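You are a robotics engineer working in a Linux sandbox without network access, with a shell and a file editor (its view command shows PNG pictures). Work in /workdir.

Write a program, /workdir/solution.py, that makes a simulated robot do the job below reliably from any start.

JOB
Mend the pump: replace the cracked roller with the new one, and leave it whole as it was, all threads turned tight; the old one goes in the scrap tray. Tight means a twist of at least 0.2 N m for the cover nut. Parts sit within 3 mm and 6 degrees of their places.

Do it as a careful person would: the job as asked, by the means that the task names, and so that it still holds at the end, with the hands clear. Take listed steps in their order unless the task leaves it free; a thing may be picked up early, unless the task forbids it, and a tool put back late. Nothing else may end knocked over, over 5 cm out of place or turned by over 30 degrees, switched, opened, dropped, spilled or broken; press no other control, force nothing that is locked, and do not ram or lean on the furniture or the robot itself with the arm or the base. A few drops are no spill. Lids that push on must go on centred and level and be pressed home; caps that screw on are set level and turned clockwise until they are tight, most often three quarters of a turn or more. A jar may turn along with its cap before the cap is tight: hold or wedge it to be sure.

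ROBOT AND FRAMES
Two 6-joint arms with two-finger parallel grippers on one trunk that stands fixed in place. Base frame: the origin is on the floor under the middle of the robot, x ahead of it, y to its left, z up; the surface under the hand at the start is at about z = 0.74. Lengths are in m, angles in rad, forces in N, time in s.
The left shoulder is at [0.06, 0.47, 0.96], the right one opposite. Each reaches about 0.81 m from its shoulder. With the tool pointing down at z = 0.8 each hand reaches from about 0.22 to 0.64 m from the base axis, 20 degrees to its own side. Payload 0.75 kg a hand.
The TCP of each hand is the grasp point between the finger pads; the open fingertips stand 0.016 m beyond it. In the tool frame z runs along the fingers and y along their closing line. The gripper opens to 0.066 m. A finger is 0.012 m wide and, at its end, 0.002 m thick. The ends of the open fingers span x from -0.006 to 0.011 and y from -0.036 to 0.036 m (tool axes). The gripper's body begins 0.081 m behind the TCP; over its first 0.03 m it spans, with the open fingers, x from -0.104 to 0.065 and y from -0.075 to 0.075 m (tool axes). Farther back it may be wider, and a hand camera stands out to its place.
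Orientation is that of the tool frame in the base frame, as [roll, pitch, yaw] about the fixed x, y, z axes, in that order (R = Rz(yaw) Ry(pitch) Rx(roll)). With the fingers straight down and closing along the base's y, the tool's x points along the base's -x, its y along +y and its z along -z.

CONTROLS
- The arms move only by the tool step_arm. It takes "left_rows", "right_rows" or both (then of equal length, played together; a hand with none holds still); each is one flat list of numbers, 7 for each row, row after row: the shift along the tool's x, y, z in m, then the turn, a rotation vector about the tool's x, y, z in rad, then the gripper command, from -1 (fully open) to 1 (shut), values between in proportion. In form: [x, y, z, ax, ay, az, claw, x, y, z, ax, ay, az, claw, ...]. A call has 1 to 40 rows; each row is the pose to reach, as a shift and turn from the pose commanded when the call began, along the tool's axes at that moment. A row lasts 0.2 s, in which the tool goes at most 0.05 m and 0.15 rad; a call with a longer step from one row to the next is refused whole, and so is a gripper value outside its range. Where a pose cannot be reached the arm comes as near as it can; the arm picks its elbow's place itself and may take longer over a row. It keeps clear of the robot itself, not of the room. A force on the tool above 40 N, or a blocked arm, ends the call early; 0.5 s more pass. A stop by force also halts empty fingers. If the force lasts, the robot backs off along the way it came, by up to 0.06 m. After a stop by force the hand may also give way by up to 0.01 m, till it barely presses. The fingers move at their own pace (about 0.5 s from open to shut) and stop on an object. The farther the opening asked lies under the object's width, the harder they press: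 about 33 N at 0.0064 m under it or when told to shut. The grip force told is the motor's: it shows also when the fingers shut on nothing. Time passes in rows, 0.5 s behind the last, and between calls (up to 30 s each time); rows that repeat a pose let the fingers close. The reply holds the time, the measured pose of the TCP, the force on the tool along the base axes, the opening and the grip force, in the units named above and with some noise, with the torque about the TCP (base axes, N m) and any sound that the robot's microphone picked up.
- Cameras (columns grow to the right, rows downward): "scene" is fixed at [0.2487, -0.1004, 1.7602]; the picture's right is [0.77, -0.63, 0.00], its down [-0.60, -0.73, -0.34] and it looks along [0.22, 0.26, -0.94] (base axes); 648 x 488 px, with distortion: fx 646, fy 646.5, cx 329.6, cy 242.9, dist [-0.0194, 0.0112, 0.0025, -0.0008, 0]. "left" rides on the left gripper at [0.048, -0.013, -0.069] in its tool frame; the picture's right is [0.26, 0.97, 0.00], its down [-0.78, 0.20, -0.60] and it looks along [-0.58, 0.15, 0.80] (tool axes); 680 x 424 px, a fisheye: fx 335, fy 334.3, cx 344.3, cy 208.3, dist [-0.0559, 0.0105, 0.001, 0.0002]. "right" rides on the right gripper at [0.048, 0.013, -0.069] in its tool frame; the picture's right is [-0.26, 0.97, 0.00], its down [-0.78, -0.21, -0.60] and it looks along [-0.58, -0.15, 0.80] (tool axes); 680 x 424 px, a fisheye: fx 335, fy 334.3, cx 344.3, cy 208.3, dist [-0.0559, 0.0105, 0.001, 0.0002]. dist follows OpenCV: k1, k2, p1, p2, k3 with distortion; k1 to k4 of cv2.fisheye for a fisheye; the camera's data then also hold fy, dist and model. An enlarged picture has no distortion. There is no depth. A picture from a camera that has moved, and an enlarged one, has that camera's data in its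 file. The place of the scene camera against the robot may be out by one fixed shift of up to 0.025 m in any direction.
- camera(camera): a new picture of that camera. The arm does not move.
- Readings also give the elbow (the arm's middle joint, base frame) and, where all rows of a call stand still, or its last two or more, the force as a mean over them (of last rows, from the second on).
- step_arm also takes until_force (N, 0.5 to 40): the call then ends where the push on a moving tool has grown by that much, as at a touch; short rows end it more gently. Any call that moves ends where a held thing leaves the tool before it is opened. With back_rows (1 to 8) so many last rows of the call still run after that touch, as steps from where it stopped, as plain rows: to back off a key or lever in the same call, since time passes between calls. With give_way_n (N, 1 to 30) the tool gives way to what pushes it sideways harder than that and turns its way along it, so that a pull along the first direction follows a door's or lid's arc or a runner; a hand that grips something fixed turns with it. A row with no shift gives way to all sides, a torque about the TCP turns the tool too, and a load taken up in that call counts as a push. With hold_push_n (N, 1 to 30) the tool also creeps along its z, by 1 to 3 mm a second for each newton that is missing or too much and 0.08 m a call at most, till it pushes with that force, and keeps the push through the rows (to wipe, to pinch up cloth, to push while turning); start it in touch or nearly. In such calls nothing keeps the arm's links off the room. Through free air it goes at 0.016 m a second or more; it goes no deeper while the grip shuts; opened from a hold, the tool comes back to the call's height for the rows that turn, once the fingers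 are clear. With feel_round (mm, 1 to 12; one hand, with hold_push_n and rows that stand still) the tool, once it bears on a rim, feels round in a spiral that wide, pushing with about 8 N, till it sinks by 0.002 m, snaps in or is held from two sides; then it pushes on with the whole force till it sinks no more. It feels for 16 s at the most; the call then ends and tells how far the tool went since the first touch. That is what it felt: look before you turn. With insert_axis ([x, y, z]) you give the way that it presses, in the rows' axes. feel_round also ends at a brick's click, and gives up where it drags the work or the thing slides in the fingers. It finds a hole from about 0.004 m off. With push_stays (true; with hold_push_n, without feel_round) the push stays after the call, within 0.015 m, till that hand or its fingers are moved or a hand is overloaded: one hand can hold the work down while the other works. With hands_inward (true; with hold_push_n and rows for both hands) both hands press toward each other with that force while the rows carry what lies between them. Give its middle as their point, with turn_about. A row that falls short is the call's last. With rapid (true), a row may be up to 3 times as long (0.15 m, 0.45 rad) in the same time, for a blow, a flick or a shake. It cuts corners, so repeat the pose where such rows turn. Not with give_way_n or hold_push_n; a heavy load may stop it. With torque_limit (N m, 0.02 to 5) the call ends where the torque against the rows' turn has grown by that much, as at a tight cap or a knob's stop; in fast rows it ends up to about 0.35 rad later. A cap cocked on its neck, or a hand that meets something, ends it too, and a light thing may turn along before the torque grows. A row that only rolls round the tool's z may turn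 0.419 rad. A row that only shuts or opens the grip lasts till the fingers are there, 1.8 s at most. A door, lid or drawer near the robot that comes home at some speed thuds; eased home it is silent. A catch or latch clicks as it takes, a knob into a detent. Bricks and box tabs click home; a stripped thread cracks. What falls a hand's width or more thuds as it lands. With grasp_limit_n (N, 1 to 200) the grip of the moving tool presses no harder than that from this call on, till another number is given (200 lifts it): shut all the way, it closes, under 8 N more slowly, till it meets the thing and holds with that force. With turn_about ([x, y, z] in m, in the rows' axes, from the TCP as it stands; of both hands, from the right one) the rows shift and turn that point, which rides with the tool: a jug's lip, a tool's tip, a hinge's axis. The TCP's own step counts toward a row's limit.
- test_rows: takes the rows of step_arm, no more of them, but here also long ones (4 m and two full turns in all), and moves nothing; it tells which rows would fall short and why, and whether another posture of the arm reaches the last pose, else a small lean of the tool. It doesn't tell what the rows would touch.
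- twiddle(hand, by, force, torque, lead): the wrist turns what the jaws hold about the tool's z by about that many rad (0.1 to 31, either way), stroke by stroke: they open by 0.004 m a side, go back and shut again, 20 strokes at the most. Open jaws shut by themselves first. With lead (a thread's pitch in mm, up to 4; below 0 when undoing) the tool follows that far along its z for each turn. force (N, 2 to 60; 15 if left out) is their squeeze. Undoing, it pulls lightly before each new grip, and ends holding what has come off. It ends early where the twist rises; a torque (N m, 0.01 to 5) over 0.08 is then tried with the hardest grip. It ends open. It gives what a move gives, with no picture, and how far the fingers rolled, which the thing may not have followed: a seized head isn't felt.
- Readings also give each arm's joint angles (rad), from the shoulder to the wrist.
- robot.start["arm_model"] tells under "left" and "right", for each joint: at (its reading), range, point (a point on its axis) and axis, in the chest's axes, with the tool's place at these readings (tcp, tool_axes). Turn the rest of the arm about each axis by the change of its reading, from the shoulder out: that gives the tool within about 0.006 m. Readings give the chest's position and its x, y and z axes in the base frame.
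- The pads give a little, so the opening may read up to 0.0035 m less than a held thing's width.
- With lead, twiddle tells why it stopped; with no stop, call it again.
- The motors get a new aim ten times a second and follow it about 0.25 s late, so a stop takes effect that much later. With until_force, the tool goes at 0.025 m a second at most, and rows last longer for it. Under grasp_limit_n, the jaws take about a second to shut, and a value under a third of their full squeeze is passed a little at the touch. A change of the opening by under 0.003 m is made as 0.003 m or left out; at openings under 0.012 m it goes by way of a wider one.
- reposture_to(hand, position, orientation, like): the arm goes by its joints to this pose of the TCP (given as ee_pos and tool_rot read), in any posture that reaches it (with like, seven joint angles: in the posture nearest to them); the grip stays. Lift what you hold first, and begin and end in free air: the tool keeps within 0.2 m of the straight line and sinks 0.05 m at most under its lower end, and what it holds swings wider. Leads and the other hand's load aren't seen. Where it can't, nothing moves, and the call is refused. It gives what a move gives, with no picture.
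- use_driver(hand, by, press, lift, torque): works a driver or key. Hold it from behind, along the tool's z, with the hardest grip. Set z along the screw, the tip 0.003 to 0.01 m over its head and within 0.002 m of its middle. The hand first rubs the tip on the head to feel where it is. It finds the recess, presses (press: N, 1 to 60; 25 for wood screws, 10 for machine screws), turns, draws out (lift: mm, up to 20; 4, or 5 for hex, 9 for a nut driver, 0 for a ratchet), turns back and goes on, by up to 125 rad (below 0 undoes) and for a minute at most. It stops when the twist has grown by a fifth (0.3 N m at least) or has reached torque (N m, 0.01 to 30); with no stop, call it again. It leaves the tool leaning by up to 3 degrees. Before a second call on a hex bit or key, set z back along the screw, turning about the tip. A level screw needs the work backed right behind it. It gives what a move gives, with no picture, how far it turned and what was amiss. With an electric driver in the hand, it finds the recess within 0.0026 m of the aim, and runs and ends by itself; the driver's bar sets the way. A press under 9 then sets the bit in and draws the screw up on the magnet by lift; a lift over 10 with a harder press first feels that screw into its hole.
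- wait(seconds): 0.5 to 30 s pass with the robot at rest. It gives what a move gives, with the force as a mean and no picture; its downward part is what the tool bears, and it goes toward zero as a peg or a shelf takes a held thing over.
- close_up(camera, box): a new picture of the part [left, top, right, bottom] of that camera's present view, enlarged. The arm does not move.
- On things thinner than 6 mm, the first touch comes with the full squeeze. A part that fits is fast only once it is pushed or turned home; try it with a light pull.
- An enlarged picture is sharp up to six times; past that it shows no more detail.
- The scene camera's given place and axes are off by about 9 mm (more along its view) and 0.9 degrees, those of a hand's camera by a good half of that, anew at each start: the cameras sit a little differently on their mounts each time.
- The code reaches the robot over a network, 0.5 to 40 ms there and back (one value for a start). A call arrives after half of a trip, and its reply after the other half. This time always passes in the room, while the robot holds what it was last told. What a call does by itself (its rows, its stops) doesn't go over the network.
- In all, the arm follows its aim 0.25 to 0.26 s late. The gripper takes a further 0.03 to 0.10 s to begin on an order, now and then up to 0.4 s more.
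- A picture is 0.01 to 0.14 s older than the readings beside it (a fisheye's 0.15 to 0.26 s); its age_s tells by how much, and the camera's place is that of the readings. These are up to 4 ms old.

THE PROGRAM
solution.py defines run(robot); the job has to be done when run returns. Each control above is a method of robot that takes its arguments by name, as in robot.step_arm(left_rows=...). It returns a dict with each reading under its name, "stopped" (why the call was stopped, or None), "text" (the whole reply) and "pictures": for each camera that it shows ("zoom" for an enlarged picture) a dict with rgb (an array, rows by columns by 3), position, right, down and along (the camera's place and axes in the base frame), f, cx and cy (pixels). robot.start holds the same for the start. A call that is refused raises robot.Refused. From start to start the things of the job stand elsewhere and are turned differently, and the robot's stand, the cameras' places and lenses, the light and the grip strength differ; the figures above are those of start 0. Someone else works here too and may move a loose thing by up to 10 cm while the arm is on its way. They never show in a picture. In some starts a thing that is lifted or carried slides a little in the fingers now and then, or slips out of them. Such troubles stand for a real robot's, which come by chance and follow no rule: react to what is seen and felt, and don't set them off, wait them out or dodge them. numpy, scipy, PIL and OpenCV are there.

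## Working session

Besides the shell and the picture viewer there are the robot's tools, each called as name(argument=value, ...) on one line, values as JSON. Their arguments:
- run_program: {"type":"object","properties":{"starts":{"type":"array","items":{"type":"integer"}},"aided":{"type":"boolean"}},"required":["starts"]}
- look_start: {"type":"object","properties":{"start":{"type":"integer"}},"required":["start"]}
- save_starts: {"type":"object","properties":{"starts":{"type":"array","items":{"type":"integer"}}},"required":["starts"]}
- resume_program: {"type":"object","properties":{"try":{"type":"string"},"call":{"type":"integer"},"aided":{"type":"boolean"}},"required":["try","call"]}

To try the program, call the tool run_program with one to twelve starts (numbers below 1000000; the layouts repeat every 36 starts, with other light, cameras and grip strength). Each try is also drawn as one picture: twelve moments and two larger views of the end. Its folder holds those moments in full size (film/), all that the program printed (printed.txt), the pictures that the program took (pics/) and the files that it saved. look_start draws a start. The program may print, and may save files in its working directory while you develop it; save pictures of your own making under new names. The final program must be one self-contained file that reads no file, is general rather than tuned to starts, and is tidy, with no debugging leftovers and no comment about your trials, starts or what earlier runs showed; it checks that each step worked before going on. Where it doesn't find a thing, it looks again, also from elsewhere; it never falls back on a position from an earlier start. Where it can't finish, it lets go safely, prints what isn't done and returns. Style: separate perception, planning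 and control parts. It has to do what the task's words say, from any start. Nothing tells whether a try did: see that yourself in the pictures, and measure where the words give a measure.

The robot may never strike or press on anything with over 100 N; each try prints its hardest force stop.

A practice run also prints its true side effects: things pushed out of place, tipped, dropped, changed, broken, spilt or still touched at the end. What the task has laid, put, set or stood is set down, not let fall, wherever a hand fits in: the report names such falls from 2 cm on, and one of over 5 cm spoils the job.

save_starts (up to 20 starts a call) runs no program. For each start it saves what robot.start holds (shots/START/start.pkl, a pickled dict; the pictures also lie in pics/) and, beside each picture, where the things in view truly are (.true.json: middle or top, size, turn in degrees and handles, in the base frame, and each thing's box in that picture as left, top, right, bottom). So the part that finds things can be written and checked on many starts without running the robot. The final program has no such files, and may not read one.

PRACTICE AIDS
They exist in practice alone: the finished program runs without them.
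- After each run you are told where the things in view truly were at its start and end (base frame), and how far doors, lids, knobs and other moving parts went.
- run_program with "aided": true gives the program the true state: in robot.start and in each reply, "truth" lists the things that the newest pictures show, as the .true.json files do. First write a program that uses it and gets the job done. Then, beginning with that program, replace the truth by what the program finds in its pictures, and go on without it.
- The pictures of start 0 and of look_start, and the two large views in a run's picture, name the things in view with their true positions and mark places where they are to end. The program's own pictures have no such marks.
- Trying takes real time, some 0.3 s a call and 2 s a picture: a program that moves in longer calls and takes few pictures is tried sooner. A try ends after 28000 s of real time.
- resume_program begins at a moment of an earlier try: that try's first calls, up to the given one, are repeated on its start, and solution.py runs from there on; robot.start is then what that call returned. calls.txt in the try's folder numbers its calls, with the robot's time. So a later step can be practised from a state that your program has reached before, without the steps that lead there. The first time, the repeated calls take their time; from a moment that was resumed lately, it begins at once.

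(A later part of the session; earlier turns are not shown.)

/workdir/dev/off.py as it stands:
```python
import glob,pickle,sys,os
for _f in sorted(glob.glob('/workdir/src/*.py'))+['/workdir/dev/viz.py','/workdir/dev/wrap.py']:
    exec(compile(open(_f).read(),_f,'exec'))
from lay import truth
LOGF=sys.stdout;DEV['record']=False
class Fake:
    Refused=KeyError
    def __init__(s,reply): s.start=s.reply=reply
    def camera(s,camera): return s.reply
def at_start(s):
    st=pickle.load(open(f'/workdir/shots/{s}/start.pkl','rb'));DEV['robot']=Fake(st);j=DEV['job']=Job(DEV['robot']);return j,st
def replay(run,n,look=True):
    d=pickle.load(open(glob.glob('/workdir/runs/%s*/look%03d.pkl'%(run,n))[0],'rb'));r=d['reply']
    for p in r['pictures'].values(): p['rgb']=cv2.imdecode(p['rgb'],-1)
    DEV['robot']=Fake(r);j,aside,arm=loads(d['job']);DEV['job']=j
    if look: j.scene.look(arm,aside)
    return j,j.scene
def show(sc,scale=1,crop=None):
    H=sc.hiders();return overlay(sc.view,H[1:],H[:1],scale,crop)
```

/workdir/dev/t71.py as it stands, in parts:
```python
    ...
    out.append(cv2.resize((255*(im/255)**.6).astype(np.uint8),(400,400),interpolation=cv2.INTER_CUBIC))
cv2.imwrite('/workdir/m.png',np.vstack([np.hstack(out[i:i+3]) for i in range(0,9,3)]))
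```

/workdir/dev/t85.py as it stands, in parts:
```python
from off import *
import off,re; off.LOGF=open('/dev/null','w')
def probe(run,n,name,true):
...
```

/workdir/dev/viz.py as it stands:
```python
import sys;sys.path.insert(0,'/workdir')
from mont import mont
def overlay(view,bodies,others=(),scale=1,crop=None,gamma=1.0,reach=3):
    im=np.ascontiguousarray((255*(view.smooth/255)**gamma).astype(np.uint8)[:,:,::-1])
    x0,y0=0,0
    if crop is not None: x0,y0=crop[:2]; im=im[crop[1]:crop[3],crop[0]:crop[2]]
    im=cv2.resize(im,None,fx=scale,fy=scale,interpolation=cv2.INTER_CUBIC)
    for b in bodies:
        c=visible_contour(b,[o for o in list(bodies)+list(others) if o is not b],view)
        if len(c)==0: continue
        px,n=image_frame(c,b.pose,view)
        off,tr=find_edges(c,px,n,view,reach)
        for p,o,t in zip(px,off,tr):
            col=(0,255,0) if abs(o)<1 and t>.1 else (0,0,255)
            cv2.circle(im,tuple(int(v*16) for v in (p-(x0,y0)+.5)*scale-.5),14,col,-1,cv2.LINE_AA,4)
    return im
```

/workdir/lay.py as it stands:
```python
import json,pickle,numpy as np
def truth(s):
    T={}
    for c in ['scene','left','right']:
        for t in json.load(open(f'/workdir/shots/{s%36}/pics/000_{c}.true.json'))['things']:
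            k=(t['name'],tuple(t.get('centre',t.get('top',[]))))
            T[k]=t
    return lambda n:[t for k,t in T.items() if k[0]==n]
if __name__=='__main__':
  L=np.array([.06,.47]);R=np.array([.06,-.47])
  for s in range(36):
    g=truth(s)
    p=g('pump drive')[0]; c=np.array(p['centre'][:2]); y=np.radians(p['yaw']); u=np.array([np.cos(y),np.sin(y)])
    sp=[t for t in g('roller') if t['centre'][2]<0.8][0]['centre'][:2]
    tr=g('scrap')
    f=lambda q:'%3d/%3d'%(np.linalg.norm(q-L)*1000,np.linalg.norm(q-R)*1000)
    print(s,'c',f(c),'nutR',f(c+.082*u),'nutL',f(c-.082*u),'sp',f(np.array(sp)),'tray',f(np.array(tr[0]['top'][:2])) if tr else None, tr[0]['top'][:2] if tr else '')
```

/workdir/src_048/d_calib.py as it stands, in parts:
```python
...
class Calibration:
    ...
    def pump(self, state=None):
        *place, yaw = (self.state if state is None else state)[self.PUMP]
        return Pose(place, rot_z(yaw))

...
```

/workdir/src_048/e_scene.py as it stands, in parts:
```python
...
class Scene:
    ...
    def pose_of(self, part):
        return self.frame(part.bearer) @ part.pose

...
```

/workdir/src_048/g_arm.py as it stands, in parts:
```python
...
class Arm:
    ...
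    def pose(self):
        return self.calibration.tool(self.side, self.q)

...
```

```bash
cd /workdir; cat src/f_plan.py
```

```text
# ============================================================================ planning

SPARE_REACH = 13 * MM
MOST_TOW, NEAR_ITS_PLACE = 75 * MM, 28 * MM
GRIPPER_BODY, TRUNK_REACH = (0, 0, -90 * MM), 0.25
LEAST_WRIST_BEND = 25 * DEG
HOVER = 40 * MM
STROKE = 60 * DEG
STEEP = 38 * DEG
VIEWPOINTS = {
    "left": [(0.27, 0.17, 180), (0.42, 0.40, 90), (0.27, 0.02, 180), (0.27, 0.36, 180), (0.48, 0.22, 90),
             (0.42, 0.14, -90)],
    "right": [(0.27, -0.02, 180), (0.42, -0.12, -90), (0.27, -0.15, 180)],
}
REST = {"left": Pose((0.30, 0.42, 1.08), upright(math.pi)), "right": Pose((0.30, -0.35, 1.08), upright(math.pi))}
# From strict to lax: gap to the neighbours, room for the hand, distance from the shoulder, may overhang the board.
PARKING_DEMANDS = [(24 * MM, 8 * MM, 0.53, False), (16 * MM, 5 * MM, 0.56, False), (10 * MM, 3 * MM, 0.63, False),
                   (10 * MM, 3 * MM, 0.63, True), (5 * MM, 1 * MM, 0.63, True)]
ROTOR = Prism("steel", 29, 82, PIN_TOP)
CLUTTER_HEIGHT = 75 * MM


def clearance(points, bodies):
    """How far each point is from the nearest body, taking these as solid down to the board."""
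    least = np.full(len(points), np.inf)
    for body in bodies:
        local = body.pose.inverse()(points) / MM
        for solid in body.solids:
            if isinstance(solid, Prism):
                aside, above = solid.distance(local), local[:, 2] - solid.top
                gap = np.where((aside > 0) & (above > 0), np.hypot(aside, above), np.maximum(aside, above))
                least = np.minimum(least, gap * MM)
    return least


def at_cells(values, points):
    """The values of a map of the bench under these points."""
    cells = np.clip(np.round((points[:, :2] - GRID[0, 0]) / CELL).astype(int), 0, np.array(values.shape) - 1)
    return values[cells[:, 0], cells[:, 1]]


def grip_pose(part, pose, heading, lean=0.0):
    """The tool's pose for holding a part that stands at pose; the hand leans about its closing line."""
    tool = Pose(pose((0, 0, part.kind.grip_level * MM)), upright(heading))
    return tool.turned(tool.R[:, 1] * lean, tool(PADS))


def end_grip(kind, pose, heading):
    """The tool's pose, leaning steeply, for tipping a fallen thing so that its side along the heading goes down."""
    if kind.flat_sided:
        heading += wrap(pose.yaw + kind.heading - heading, math.pi)
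    body = kind.prisms[0]
    pads = pose.p + rot_z(heading) @ (-max(4.5, 0.7 * body.half[1]), 0, body.middle + 3.5) * MM
    return Pose(pads, upright(heading) @ rot((0, STEEP, 0))) @ Pose(-PADS)


def wide_enough(part):
    return (part.kind.width + 12) * MM


def towed(pump, nut, shift):
    """The pump's pose after one of its nuts has been moved; its other end trails like a cart's axle."""
    hitch = pump(nut.seat.p * (1, 1, 0))
    drawbar = 1.8 * (hitch - pump.p)
    return pump.turned(np.cross(drawbar, shift) * UP / (drawbar @ drawbar), hitch).shifted(shift)


class Planner:
    """Chooses poses and ways for one arm from what is known of the scene."""

    def __init__(self, arm, scene):
        self.arm, self.scene = arm, scene

    def viewpoints(self):
        return [self.within_reach(Pose((x, y, 1.05), upright((heading + turn) * DEG)))
                for turn in (0, -35) for x, y, heading in VIEWPOINTS[self.arm.side]]

    def overlook(self, part):
        """A viewpoint over a thing on the bench, or as near to that as the upright hand gets."""
        place = part.pose.raised(self.scene.pump_height + 45 * MM).p
        pose = Pose(place, upright(self.inward(place)))
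        return pose.shifted(pose.R[:, 0] * max(0.0, SPARE_REACH - self.arm.chain.spare_reach(pose)))

    def inward(self, point):
        """The heading from a point to the shoulder."""
        x, y, _ = self.arm.chain.shoulder - point
        return math.atan2(y, x)

    def leaning_out(self, pose, angle, about=(0, 0, 0)):
        return pose.turned(rot_z(self.inward(pose.p)) @ (0, angle, 0), pose(about))

    def within_reach(self, pose, about=(0, 0, 0)):
        """The same place for a point of the tool, with the hand leaning as far as it must to get there."""
        poses = (self.leaning_out(pose, lean * DEG, about) for lean in np.arange(0, 45, 0.5))
        return next((pose for pose in poses if self.arm.chain.spare_reach(pose) > SPARE_REACH), pose)

    def reaches(self, pose, spare=SPARE_REACH):
        if self.arm.chain.spare_reach(pose) < spare:
            return False
        q = wrap(self.arm.joints_for(pose, self.arm.q + wrap(pose.yaw - self.arm.pose.yaw) * ROLL))
        low, high = self.arm.chain.range.T
        margin = np.array([0.1, 0.08, 0.1, 0.1, 0.1, 0.3])
        clear_of_trunk = self.arm.chain.forward(q)[0](GRIPPER_BODY)[0] > TRUNK_REACH
        return bool(clear_of_trunk and q[4] > LEAST_WRIST_BEND and np.all((q > low + margin) & (q < high - margin)))

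    def obstacles(self, but=None):
        scene = self.scene
        return [Body([*scene.pump_solids(but), ROTOR], scene.pump), *scene.loose_bodies((BENCH,), but)]

    def hand_room(self, tool, opening, obstacles, board):
        """The least gap between the hand and the things, less what the hand may be off at that point."""
        local = hand_points(opening)
        points = tool(local)
        height = points[:, 2] - self.scene.level
        over_clutter = ~at_cells(board, points) & (local[:, 2] < -0.06)
        gaps = np.minimum(clearance(points, obstacles), np.where(over_clutter, height - CLUTTER_HEIGHT, 10 * height))
        return float(np.min(gaps - 0.04 * np.linalg.norm(local, axis=1)))

    def route(self, target):
        """Up over everything, across and straight down."""
        start, scene = self.arm.pose, self.scene
        if norm((target.p - start.p)[:2]) < 15 * MM and norm(difference(target, start)[3:]) < 12 * DEG:
            return [target]
        held = scene.held_by(self.arm)
        hang = max(18 * MM, held.pose.p[2] + 0.1 * held.kind.radius * MM) if held else 18 * MM
        level = scene.level + scene.pump_height + 22 * MM + hang
        return [self.within_reach(pose.raised(level - pose.p[2])) for pose in (start, target)
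                if pose.p[2] < level] + [target]

    def upright_grip(self, part):
        pose = self.scene.pump @ (part.pose if part.bearer == PUMP else part.seat)
        heading = pose.yaw + part.kind.heading
        return grip_pose(part, pose, heading + math.pi * (abs(wrap(heading - self.inward(pose.p))) > 125 * DEG))

    def seat_grip(self, part):
        """The tool's pose for a part in the pump."""
        return self.within_reach(self.upright_grip(part), PADS)

    def seated(self, part):
        """The pose in which the held part is to sit in the pump, turned so that the hand has its usual heading."""
        seat = self.scene.pump @ part.seat
        turn = wrap(self.upright_grip(part).yaw - (seat @ part.pose.inverse()).yaw)
        symmetry = part.kind.symmetry
        return seat.spun(round(turn / symmetry) * symmetry if symmetry else turn)

    def grasp(self, part, pose, most_lean=24 * DEG, obstacles=None, least_room=1 * MM):
        """The best way to take a thing that stands on the board at this pose, or None."""
        obstacles, board = obstacles or self.obstacles(part), self.scene.board()
        symmetry = part.kind.symmetry
        if symmetry:
            first = pose.yaw + part.kind.heading
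            skews = np.arange(-28, 29, 14) * DEG if part.fallen else [0.0]
            turns = [(wrap(turn) + skew, skew) for turn in np.arange(0, 2 * math.pi - 0.01, symmetry) for skew in skews]
        else:
            first, turns = self.inward(pose.p), [(turn * DEG, 0.0) for turn in range(-150, 151, 6)]
        leans = [lean for lean in np.arange(-24, 25, 4) * DEG if abs(lean) <= most_lean + 1e-6]
        best, least = None, np.inf
        for cost, turn, lean in sorted((0.1 * abs(turn) + abs(skew) + 5 * abs(lean), turn, lean)
                                       for turn, skew in turns for lean in leans):
            tool = grip_pose(part, pose, first + turn, lean)
            if cost < least and self.arm.chain.spare_reach(tool) > SPARE_REACH:
                room = self.hand_room(tool, wide_enough(part), obstacles, board)
                cost += 60 * max(0.0, 8 * MM - room)
                if room > least_room and cost < least and self.reaches(tool):
                    best, least = tool, cost
        return best

    def bare_places(self, part, obstacles, gap, radius, overhang=False):
        """Poses on the bare board where a thing has this gap to its neighbours, nearest to the pump first."""
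        scene = self.scene
        room = ndimage.distance_transform_edt(scene.board() & (overhang | (scene.floor > 0))) * CELL
        skin = np.vstack([prism.skin()[::4] for prism in part.kind.prisms]) * (MM, MM, 0)
        support = skin * (0.55 if overhang else 1)
        places = cell_points(scene.level)[::3, ::3].reshape(-1, 3)
        far = np.linalg.norm((places - self.arm.chain.shoulder)[:, :2], axis=1)
        places = places[(far > 0.24) & (far < radius) & (at_cells(room, places) > 20 * MM)
                        & (clearance(places, obstacles) > gap + 10 * MM)]
        heading = part.pose.inverse().yaw if part.bearer is self.arm else part.kind.heading
        yaws = scene.pump.yaw + np.arange(16) * math.pi / 8
        for place in places[np.argsort(np.linalg.norm(places - scene.pump.p, axis=1))]:
            for yaw in sorted(yaws, key=lambda yaw: abs(wrap(yaw + heading - self.inward(place))))[:12]:
                pose = Pose(place, rot_z(yaw))
                if at_cells(room, pose(support)).min() > 7 * MM and clearance(pose(skin), obstacles).min() > gap:
                    yield pose
                elif part.kind is not COVER:
                    break

    def parking(self, part, taker=None):
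        """Where to set a part down so that this arm can take it again, or the other arm's planner, the taker."""
        scene, board = self.scene, self.scene.board()
        obstacles = self.obstacles(part)
        if scene.cover.bearer == PUMP and part is not scene.cover:
            obstacles.append(Body(COVER.solids, self.parking(scene.cover)))
        grip = part.pose.inverse() if part.bearer is self.arm else grip_pose(part, Pose(), part.kind.heading)
        for gap, room, radius, overhang in PARKING_DEMANDS:
            for pose in self.bare_places(part, obstacles, gap, radius, overhang):
                tool = self.within_reach(pose @ grip) if taker else pose @ grip
                if (self.arm.chain.spare_reach(tool) > SPARE_REACH
                        and angle_between(tool.axis, (pose @ grip).axis) < 12 * DEG
                        and (not taker or taker.arm.chain.spare_reach(taker.leaning_out(pose @ grip, 15 * DEG)) > 0)
                        and self.hand_room(tool.raised(4 * MM), wide_enough(part), obstacles, board) > room
                        and self.reaches(tool) and self.leaves_way(part, pose, gap)
                        and (taker or self).grasp(part, pose, 20 * DEG if taker else 0, obstacles, room)):
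                    return tool @ grip.inverse()
        raise Mishap(f"there is no room to set down the {part.name}")

    def leaves_way(self, part, pose, gap):
        """Whether the new roller can still be taken with a part set down here."""
        spare, body = self.scene.spare, Body(part.kind.solids, pose)
        if spare.bearer != BENCH or part is spare:
            return True
        if clearance(spare.pose.p[None], [body])[0] > (35 + 0.5 * part.kind.height) * MM:
            return True
        return gap < 12 * MM and bool(self.grasp(spare, spare.pose, 12 * DEG, [*self.obstacles(spare), body], 4 * MM))

    def turning_place(self, part):
        """The tool's pose for laying a held part where the hand can take it again leaning steeply, and that heading.

        A lying part that could also stand on its head has to go down foot first.
        """
        def fits(tool):
            return (self.arm.chain.spare_reach(tool.raised(0.18)) > SPARE_REACH
                    and self.hand_room(tool.raised(3 * MM), wide_enough(part), obstacles, board) > 3 * MM
                    and self.reaches(tool) and self.reaches(tool.raised(0.18)))

        obstacles, board = self.obstacles(part), self.scene.board()
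        foot_first = part.kind.flat_sided and part.kind is not part.attitudes[-1]
        for pose in self.bare_places(part, obstacles, 16 * MM, 0.6):
            tool = pose @ part.pose.inverse()
            for heading in pose.yaw + part.kind.heading + np.array([0] if foot_first else [0, math.pi]):
                if fits(end_grip(part.kind, pose, heading)) and fits(tool):
                    return tool, heading
        raise Mishap(f"there is no room to stand up the {part.name}")

    def scrap_pose(self, part, most_tilt):
        """The tool's pose that has the held thing on the tray's floor, or None if that is out of reach."""
        tray, obstacles, board = self.scene.tray.pose, self.obstacles(self.scene.tray), self.scene.board()
        grip, options = part.pose.inverse(), []
        for x, y in ((0, 0), (20, 0), (-20, 0), *mirrored((15, 10))):
            place = tray(np.array([x, y, TRAY_FLOOR]) * MM)
            for turn in np.arange(-120, 121, 30) * DEG:
                plumb = Pose(place, rot_z(self.inward(place) + turn - grip.yaw)) @ grip
                tool = self.within_reach(plumb)
                tilt = angle_between((tool @ part.pose).axis, UP)
                foot = (tool @ part.pose).p - UP * part.kind.radius * MM * math.sin(tilt)
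                tool = tool.shifted((place - foot) * (0.5, 0.5, 1))
                if tilt < most_tilt and self.reaches(tool, SPARE_REACH / 2):
                    room = self.hand_room(tool, wide_enough(part), obstacles, board)
                    options.append((tilt + 0.05 * abs(turn) + 0.003 * math.hypot(x, y) - 40 * min(room, 8 * MM),
                                    room, tool))
        options = [option for option in options if option[1] > 1 * MM]
        return min(options, key=lambda option: option[0])[2] if options else None

    def tow(self):
        """A nut by which to draw the pump nearer and the shift; None if the hand can stand upright on the far nut.

        The pump stays near its first place and clear of the things on the board.
        """
        scene, chain = self.scene, self.arm.chain
        (near, far), place = scene.nuts, scene.pump.p - scene.pump_shift
        if chain.spare_reach(self.upright_grip(far)) > SPARE_REACH - 7 * MM:
            return None
        room = self.hand_room(self.seat_grip(far), wide_enough(far), self.obstacles(far), scene.board())
        nut = far if room > 2 * MM else near
        way = rot_z(self.inward(scene.pose_of(nut).p))[:, 0]
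        grip, rim = scene.pump.inverse() @ self.upright_grip(far), DRIVE.solids[0].skin() * (MM, MM, 0)
        things = scene.loose_bodies((BENCH,))
        gap = min(12 * MM, clearance(scene.pump(rim), things).min())
        for length in np.arange(1, MOST_TOW / MM) * MM:
            pump = towed(scene.pump, nut, length * way)
            if (chain.spare_reach(pump @ grip) > SPARE_REACH + 4 * MM or norm((pump.p - place)[:2]) > MOST_TOW
                    or clearance(pump(rim), things).min() < gap):
                break
        return (nut, length * way) if length > 5 * MM else None

    def tow_back(self):
        """The near nut and a shift of it, away from the shoulder, that undoes the towing; None if that was slight."""
        near, shift = self.scene.nuts[0], self.scene.pump_shift
        way = rot_z(self.inward(self.scene.pose_of(near).p))[:, 0]
        return (near, -(way @ shift) * way) if way @ shift > NEAR_ITS_PLACE else None
```

```bash
cd /workdir; cat src/g_arm.py
```

```text
# ============================================================================ control: one arm

FULL_OPENING = 0.066
SHUT = 0.0
SHOULDER, ROLL = np.eye(6)[[1, 5]]


class Arm:
    """Moves one hand to true poses, making up for the friction of its joints."""
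    FRICTION = np.array([1.8, 12.5, 4.0, 0.8, 0.7, 1.0]) * 1e-3
    CAUTION = np.array([20.0, 20.0, 30.0, 10.0, 15.0, 40.0]) * 1e-3
    LIFT = 5.0

    def __init__(self, robot, side, calibration):
        self.robot, self.side, self.calibration = robot, side, calibration
        self.chain = calibration.chains[side]
        self.ways, self.grip = np.zeros(6), FULL_OPENING
        self.read(robot.start)
        self.aim = self.q.copy()

    def read(self, reply):
        def value(name):
            return np.array(reply[f"{self.side}_{name}"], float)

        self.read_pose = Pose(value("ee_pos"), Rotation.from_euler("xyz", value("tool_rot")).as_matrix())
        self.q = self.chain.inverse(self.read_pose, value("joint angles")[self.chain.used])
        self.opening, self.force, self.torque = float(value("gripper_width")), value("ft_force"), value("ft_torque")

    @property
    def pose(self):
        return self.calibration.tool(self.side, self.q)

    def joints_for(self, pose, near=None):
        """The joint readings at which the tool truly has this pose."""
        near = self.q if near is None else near
        true = self.chain.inverse(pose, near + self.calibration.joint_errors(self.side, near))
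        return true - self.calibration.joint_errors(self.side, true)

    def send(self, aims, grips=None, may_stop=False, **options):
        """Play joint aims as rows and tell whether they ran to the end. After a stop the aim is where the arm rests."""
        origin = self.chain.forward(self.aim)[0].inverse()
        grips = [self.grip] * len(aims) if grips is None else grips
        rows = []
        for aim, grip in zip(aims, grips):
            step = origin @ self.chain.forward(aim)[0]
            rows += [*step.p, *rotvec(step.R), np.clip(1 - 2 * grip / FULL_OPENING, -1, 1)]
        reply = self.robot.step_arm(**{f"{self.side}_rows": [round(float(x), 6) for x in rows]}, **options)
        self.read(reply)
        stopped = reply["stopped"] or ("out of reach" if "out of reach" in reply["text"] else None)
        self.aim, self.grip = (self.q if stopped else aims[-1]).copy(), grips[-1]
        if stopped and not may_stop:
            raise Mishap(stopped)
        return not stopped

    def line(self, target, step):
        """Joint readings along a straight line to the target, eased in and out.

        The wrist rolls the way that stays inside its range.
        """
        start, q = self.pose, self.q
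        tilt = rotvec(swing(start.axis, target.axis))
        tilted = Pose(target.p, rot(tilt) @ start.R)
        roll = wrap(self.joints_for(target)[5]) - self.joints_for(tilted)[5]
        count = max(1, math.ceil(max(norm(target.p - start.p) / step, math.hypot(norm(tilt), roll) / 0.13)))
        weights = np.ones(count) if count < 3 else np.concatenate([[0.5], np.ones(count - 1), [0.5]])
        path = []
        for part in np.cumsum(weights) / weights.sum():
            q = self.joints_for(Pose(start.p + part * (target.p - start.p), rot(part * tilt) @ start.R), q)
            path.append(q + part * roll * ROLL)
        return path

    def against_friction(self, path):
        """Aims that lead each joint by its friction the way that it has to go."""
        turning_point, aims = self.q, []
        for q in path:
            ahead = (q - turning_point) * self.ways > 0
            going = ahead | (np.abs(q - turning_point) > 0.7e-3)
            self.ways = np.where(going, np.sign(q - turning_point), self.ways)
            turning_point = np.where(going, q, turning_point)
            aims.append(q + self.ways * self.FRICTION)
        return aims

    def follow(self, path, rest=1, free=True):
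        """Go along a path. In free air, further rows are reckoned from where the joints have come to rest."""
        aims = self.against_friction(path)
        aims = [*self.steps_to(aims[0])[:-1], *aims, *aims[-1:] * rest]
        for first in range(0, len(aims), 40):
            self.send(aims[first:first + 40])
        if free and rest:
            self.aim = self.q + self.ways * self.FRICTION

    def steps_to(self, aim):
        gap = difference(self.chain.forward(aim)[0], self.chain.forward(self.aim)[0])
        count = math.ceil(max(norm(gap[:3]) / 0.03, norm(gap[3:]) / 0.14, 1))
        return list(np.linspace(self.aim, aim, count + 1)[1:])

    def move(self, target, step=0.03, rest=2, free=True):
        self.follow(self.line(target, step), rest, free)

    def settle(self, target, within=0.6 * MM, height=1.5 * MM, patience=4):
        """Go to a pose and correct till the readings agree with it; after some tries, less will do."""
        change = difference(target, self.pose)
        if norm(change[:3]) > 5 * MM or norm(change[3:]) > 2 * DEG:
            self.move(target, 0.012)
        scale = 1 / np.array([within, within, height, 0.8 * DEG, 0.8 * DEG, 0.8 * DEG])
        for allowed in (*np.ones(patience), *np.geomspace(1.2, 4.5, 8)):
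            miss = difference(target, self.pose) * scale
            if max(norm(miss[:2]), abs(miss[2]), norm(miss[3:])) < allowed:
                return
            slopes = self.chain.forward(self.q)[1] * scale[:, None]
            change = np.linalg.solve(slopes.T @ slopes + np.diag(self.CAUTION ** -2), slopes.T @ miss)
            self.follow([self.q + 0.85 * change])
        raise Mishap("the hand does not get to its place")

    def swung(self, q, height):
        """These joint readings, with the hand so much higher by a turn of the shoulder alone."""
        return q + SHOULDER * height / self.chain.forward(q)[1][2, 1]

    def sink(self, depth):
        """Lower the hand by the shoulder alone, so that its way does not depend on which joints stick."""
        rows = max(1, math.ceil(depth / (2.5 * MM)))
        self.follow(np.linspace(self.q, self.swung(self.q, -depth), rows + 1)[1:], free=False)

    def drag(self, shift):
        """Move a heavy thing sideways, lifting a little; the aim goes on ahead while the hand stays behind."""
        goal, ahead, way = self.pose.p + shift, self.pose, unit(shift)
        while (goal - self.pose.p) @ way > 1 * MM and norm(ahead.p - self.pose.p) < 45 * MM:
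            lift = np.clip(0.25 * (self.force[2] + self.LIFT), -1.5, 3) * MM
            ahead = ahead.shifted(4 * MM * way + lift * UP)
            if not self.send(self.against_friction([self.joints_for(ahead)]), may_stop=True):
                return

    def slack(self):
        """The aim at which no joint pushes either way."""
        self.ways = np.zeros(6)
        return self.q

    def set_grip(self, opening, rows=1):
        self.send([self.aim] * rows, [opening] * rows)

    def let_go(self, opening):
        """Take the strain off, then open."""
        aims = self.steps_to(self.slack())
        self.send(aims + aims[-1:] * 3, [self.grip] * (len(aims) + 1) + [opening] * 2, may_stop=True)
        if self.opening < opening - 3 * MM:
            self.set_grip(opening, 3)
```

```bash
cd /workdir/dev; cat > t80.py <<'E'
import off
from off import *
off.LOGF=open('/dev/null','w')
ims=[]
for n in (74,75):
    j,sc=replay('048_start229',n)
    print(n, sc.arm.pose.p.round(4), sc.arm.opening, [ (p.name,np.round(sc.pose_of(p).p,3)) for p in sc.parts if p.bearer and p.bearer is not sc.tray and 'nut' in p.name])
    ims.append(sc.view.rgb[...,::-1].copy() if hasattr(sc.view,'rgb') else show(sc))
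    ims.append(show(sc))
cv2.imwrite('/workdir/m.png',np.vstack([np.hstack(ims[:2]),np.hstack(ims[2:])]))
print(sc.pump.p, sc.pump.yaw)
import pickle
S=pickle.load(open('/workdir/runs/048_start229/sends.pkl','rb'))
print(type(S), len(S), S[0] if isinstance(S,list) else '')
E
python3 t80.py; cat wrap.py | head -80
```

```text
74 [0.3 0.3 0.8] 0.0362 [('left cover nut', array([0.4, 0.4, 0.9])), ('right cover nut', array([0.3, 0.3, 0.8]))]
75 [0.3 0.3 0.8] 0.024 [('left cover nut', array([0.4, 0.4, 0.9])), ('right cover nut', array([0.3, 0.3, 0.8]))]
[0.4 0.3 0.7] -1.7727147554677332
<class 'list'> 416 ('right', 3.0, array([ 0.5, -0.3,  1.8, -0. ,  1.6,  0.5]), array([ 0.5, -0.3,  1.8, -0. ,  1.6,  0.5]), array([1.3, 0.4, 0.2]), array([ 0.1, -0. ,  0. ]), array([ 0., -0., -0., -0.,  0.,  0.]), array([ 1., -1., -1., -1.,  1.,  1.]), 0.0659)
import pickle,time,traceback,io,os
np.set_printoptions(precision=1,suppress=True,linewidth=200)
LOGF=None;DEV=dict(job=None,n=0,truth=None,depth=0,sends=[])
def log(*a):
    global LOGF
    LOGF=LOGF or open('log.txt','w')
    print(' '*DEV['depth']+' '.join(map(str,a)),file=LOGF,flush=True)
KINDS={k:v for k,v in list(globals().items()) if isinstance(v,Kind)}
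KINDS.update({k+n:f for k,v in KINDS.items() for n,f in zip(('.lying','.flipped'),v.fallen)})
CLASSES={k:v for k,v in list(globals().items()) if isinstance(v,type) and v.__module__==Pose.__module__}
class Pk(pickle.Pickler):
    def persistent_id(s,o):
        if o is DEV.get('robot'): return 'robot'
        if isinstance(o,View): return 'none'
        if isinstance(o,dict) and 'text' in o and 'time_s' in o: return 'reply'
        if isinstance(o,Kind): return [k for k,v in KINDS.items() if v is o][0]
        if isinstance(o,type) and CLASSES.get(o.__name__) is o: return o.__name__
class Un(pickle.Unpickler):
    def persistent_load(s,k): return {'robot':DEV.get('robot'),'none':None,'reply':{'time_s':0}}.get(k) if k in('robot','none','reply') else KINDS.get(k) or globals()[k]
def _red(s,o):
    if CLASSES.get(type(o).__name__) is type(o) and not isinstance(o,(Kind,View)):
        import copyreg
        return copyreg._reconstructor,(type(o),object,None),o.__dict__
    return NotImplemented
Pk.reducer_override=_red
def dumps(o):
    b=io.BytesIO();Pk(b).dump(o);return b.getvalue()
def loads(b):
    o=Un(io.BytesIO(b)).load()
    for p in (o[0] if isinstance(o,tuple) else o).scene.parts: p.__dict__.setdefault('standing',p.kind)
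    (o[0] if isinstance(o,tuple) else o).scene.__dict__.setdefault('pump_shift',np.zeros(3))
    return o
def nm(a):
    if isinstance(a,Part): return a.name+['','(lying)','(flipped)'][a.attitudes.index(a.kind)]+('?' if a.unsure else '')+('@%d'%round(a.ground*1000) if abs(a.ground)>.003 else '')
    if isinstance(a,tuple): return ' '.join(map(nm,a))
    if isinstance(a,Pose): return str(a.p*1000)
    if isinstance(a,np.ndarray): return str(a*1000)
    if isinstance(a,float): return '%.4f'%a
    if isinstance(a,(int,str,bool,np.bool_)) or a is None: return str(a)
    return '.'
def now(): return max(h.arm.reply['time_s'] for h in (DEV['job'].left,DEV['job'].right))
def true_pump():
    p=[a for a in DEV['truth'] or [] if a['name']=='pump drive']
    if p: DEV['tp']=Pose(p[0]['centre'][:2]+[.75],rot_z(p[0]['yaw']*DEG))
    return DEV.get('tp')
def truth_of(part):
    sc=DEV['job'].scene
    if not DEV['truth'] or not true_pump() or part.bearer is None or not sc.pump or isinstance(part.bearer,Part): return ''
    n={'cover':'pump cover','new roller':'roller'}.get(part.name,'cover nut' if part.kind is NUT else part.name)
    c=[a for a in DEV['truth'] if a['name']==n and 'centre' in a]
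    if not c: return ''
    e=sc.pump.inverse()@sc.pose_of(part);T=DEV['tp'].inverse()
    a=min(c,key=lambda a:norm(T(a['centre'])-e.p));p=T(a['centre'])-UP*a['size'][2]/2
    return 'TRUE %s y%d t%d | est %s y%d t%.1f'%((p*1000).round(0),wrap(a['yaw']*DEG-DEV['tp'].yaw)/DEG,a['tilt'],e.p*1000,e.yaw/DEG,angle_between(e.axis,UP)/DEG)
def traced(cls,names,result=False):
    for n in names.split():
        def make(f,n):
            def g(s,*a,**k):
                if not result: log('>',n,*map(nm,a),'t=%.0f'%now())
                DEV['depth']+=1;t=time.process_time()
                try: r=f(s,*a,**k)
                finally: DEV['depth']-=1
                if result: log('=',n,*map(nm,a),'->',nm(r),*(['cpu %.1f'%(time.process_time()-t)] if time.process_time()-t>2 else []),*([truth_of(a[0])] if a and isinstance(a[0],Part) else []))
                return r
            return g
        setattr(cls,n,make(getattr(cls,n),n))
_fit=fit_body
def fit_body(body,*a,**k):
    f=_fit(body,*a,**k);DEV.setdefault('fits',[]).append(f);return f
def fitinfo(f,change=True): return '%.2f/%d m%d'%(f.share,f.count,f.merit)+(' d%s %s'%(f.change[:3]*1000,f.change[3:]/DEG) if change else '')
_fp=Scene.fit_part
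def _fit_part(s,*a):
    DEV['fits']=[];r=_fp(s,*a);log('. fit',a[0].name,[k for k,v in KINDS.items() if v.solids is a[1][0].solids][0],fitinfo(max(DEV['fits'],key=lambda f:(f.count>0,f.merit))));return r
Scene.fit_part=_fit_part
_look=Scene.look
def _l(s,arm,aside=None):
    DEV['n']+=1;DEV['fits']=[];before=dumps((DEV['job'],aside,arm))
    rob=s.robot;got={}
    class Tap:
        def camera(_,camera): got.update(rob.camera(camera=camera));DEV['truth']=got.get('truth',DEV['truth']);return got
```

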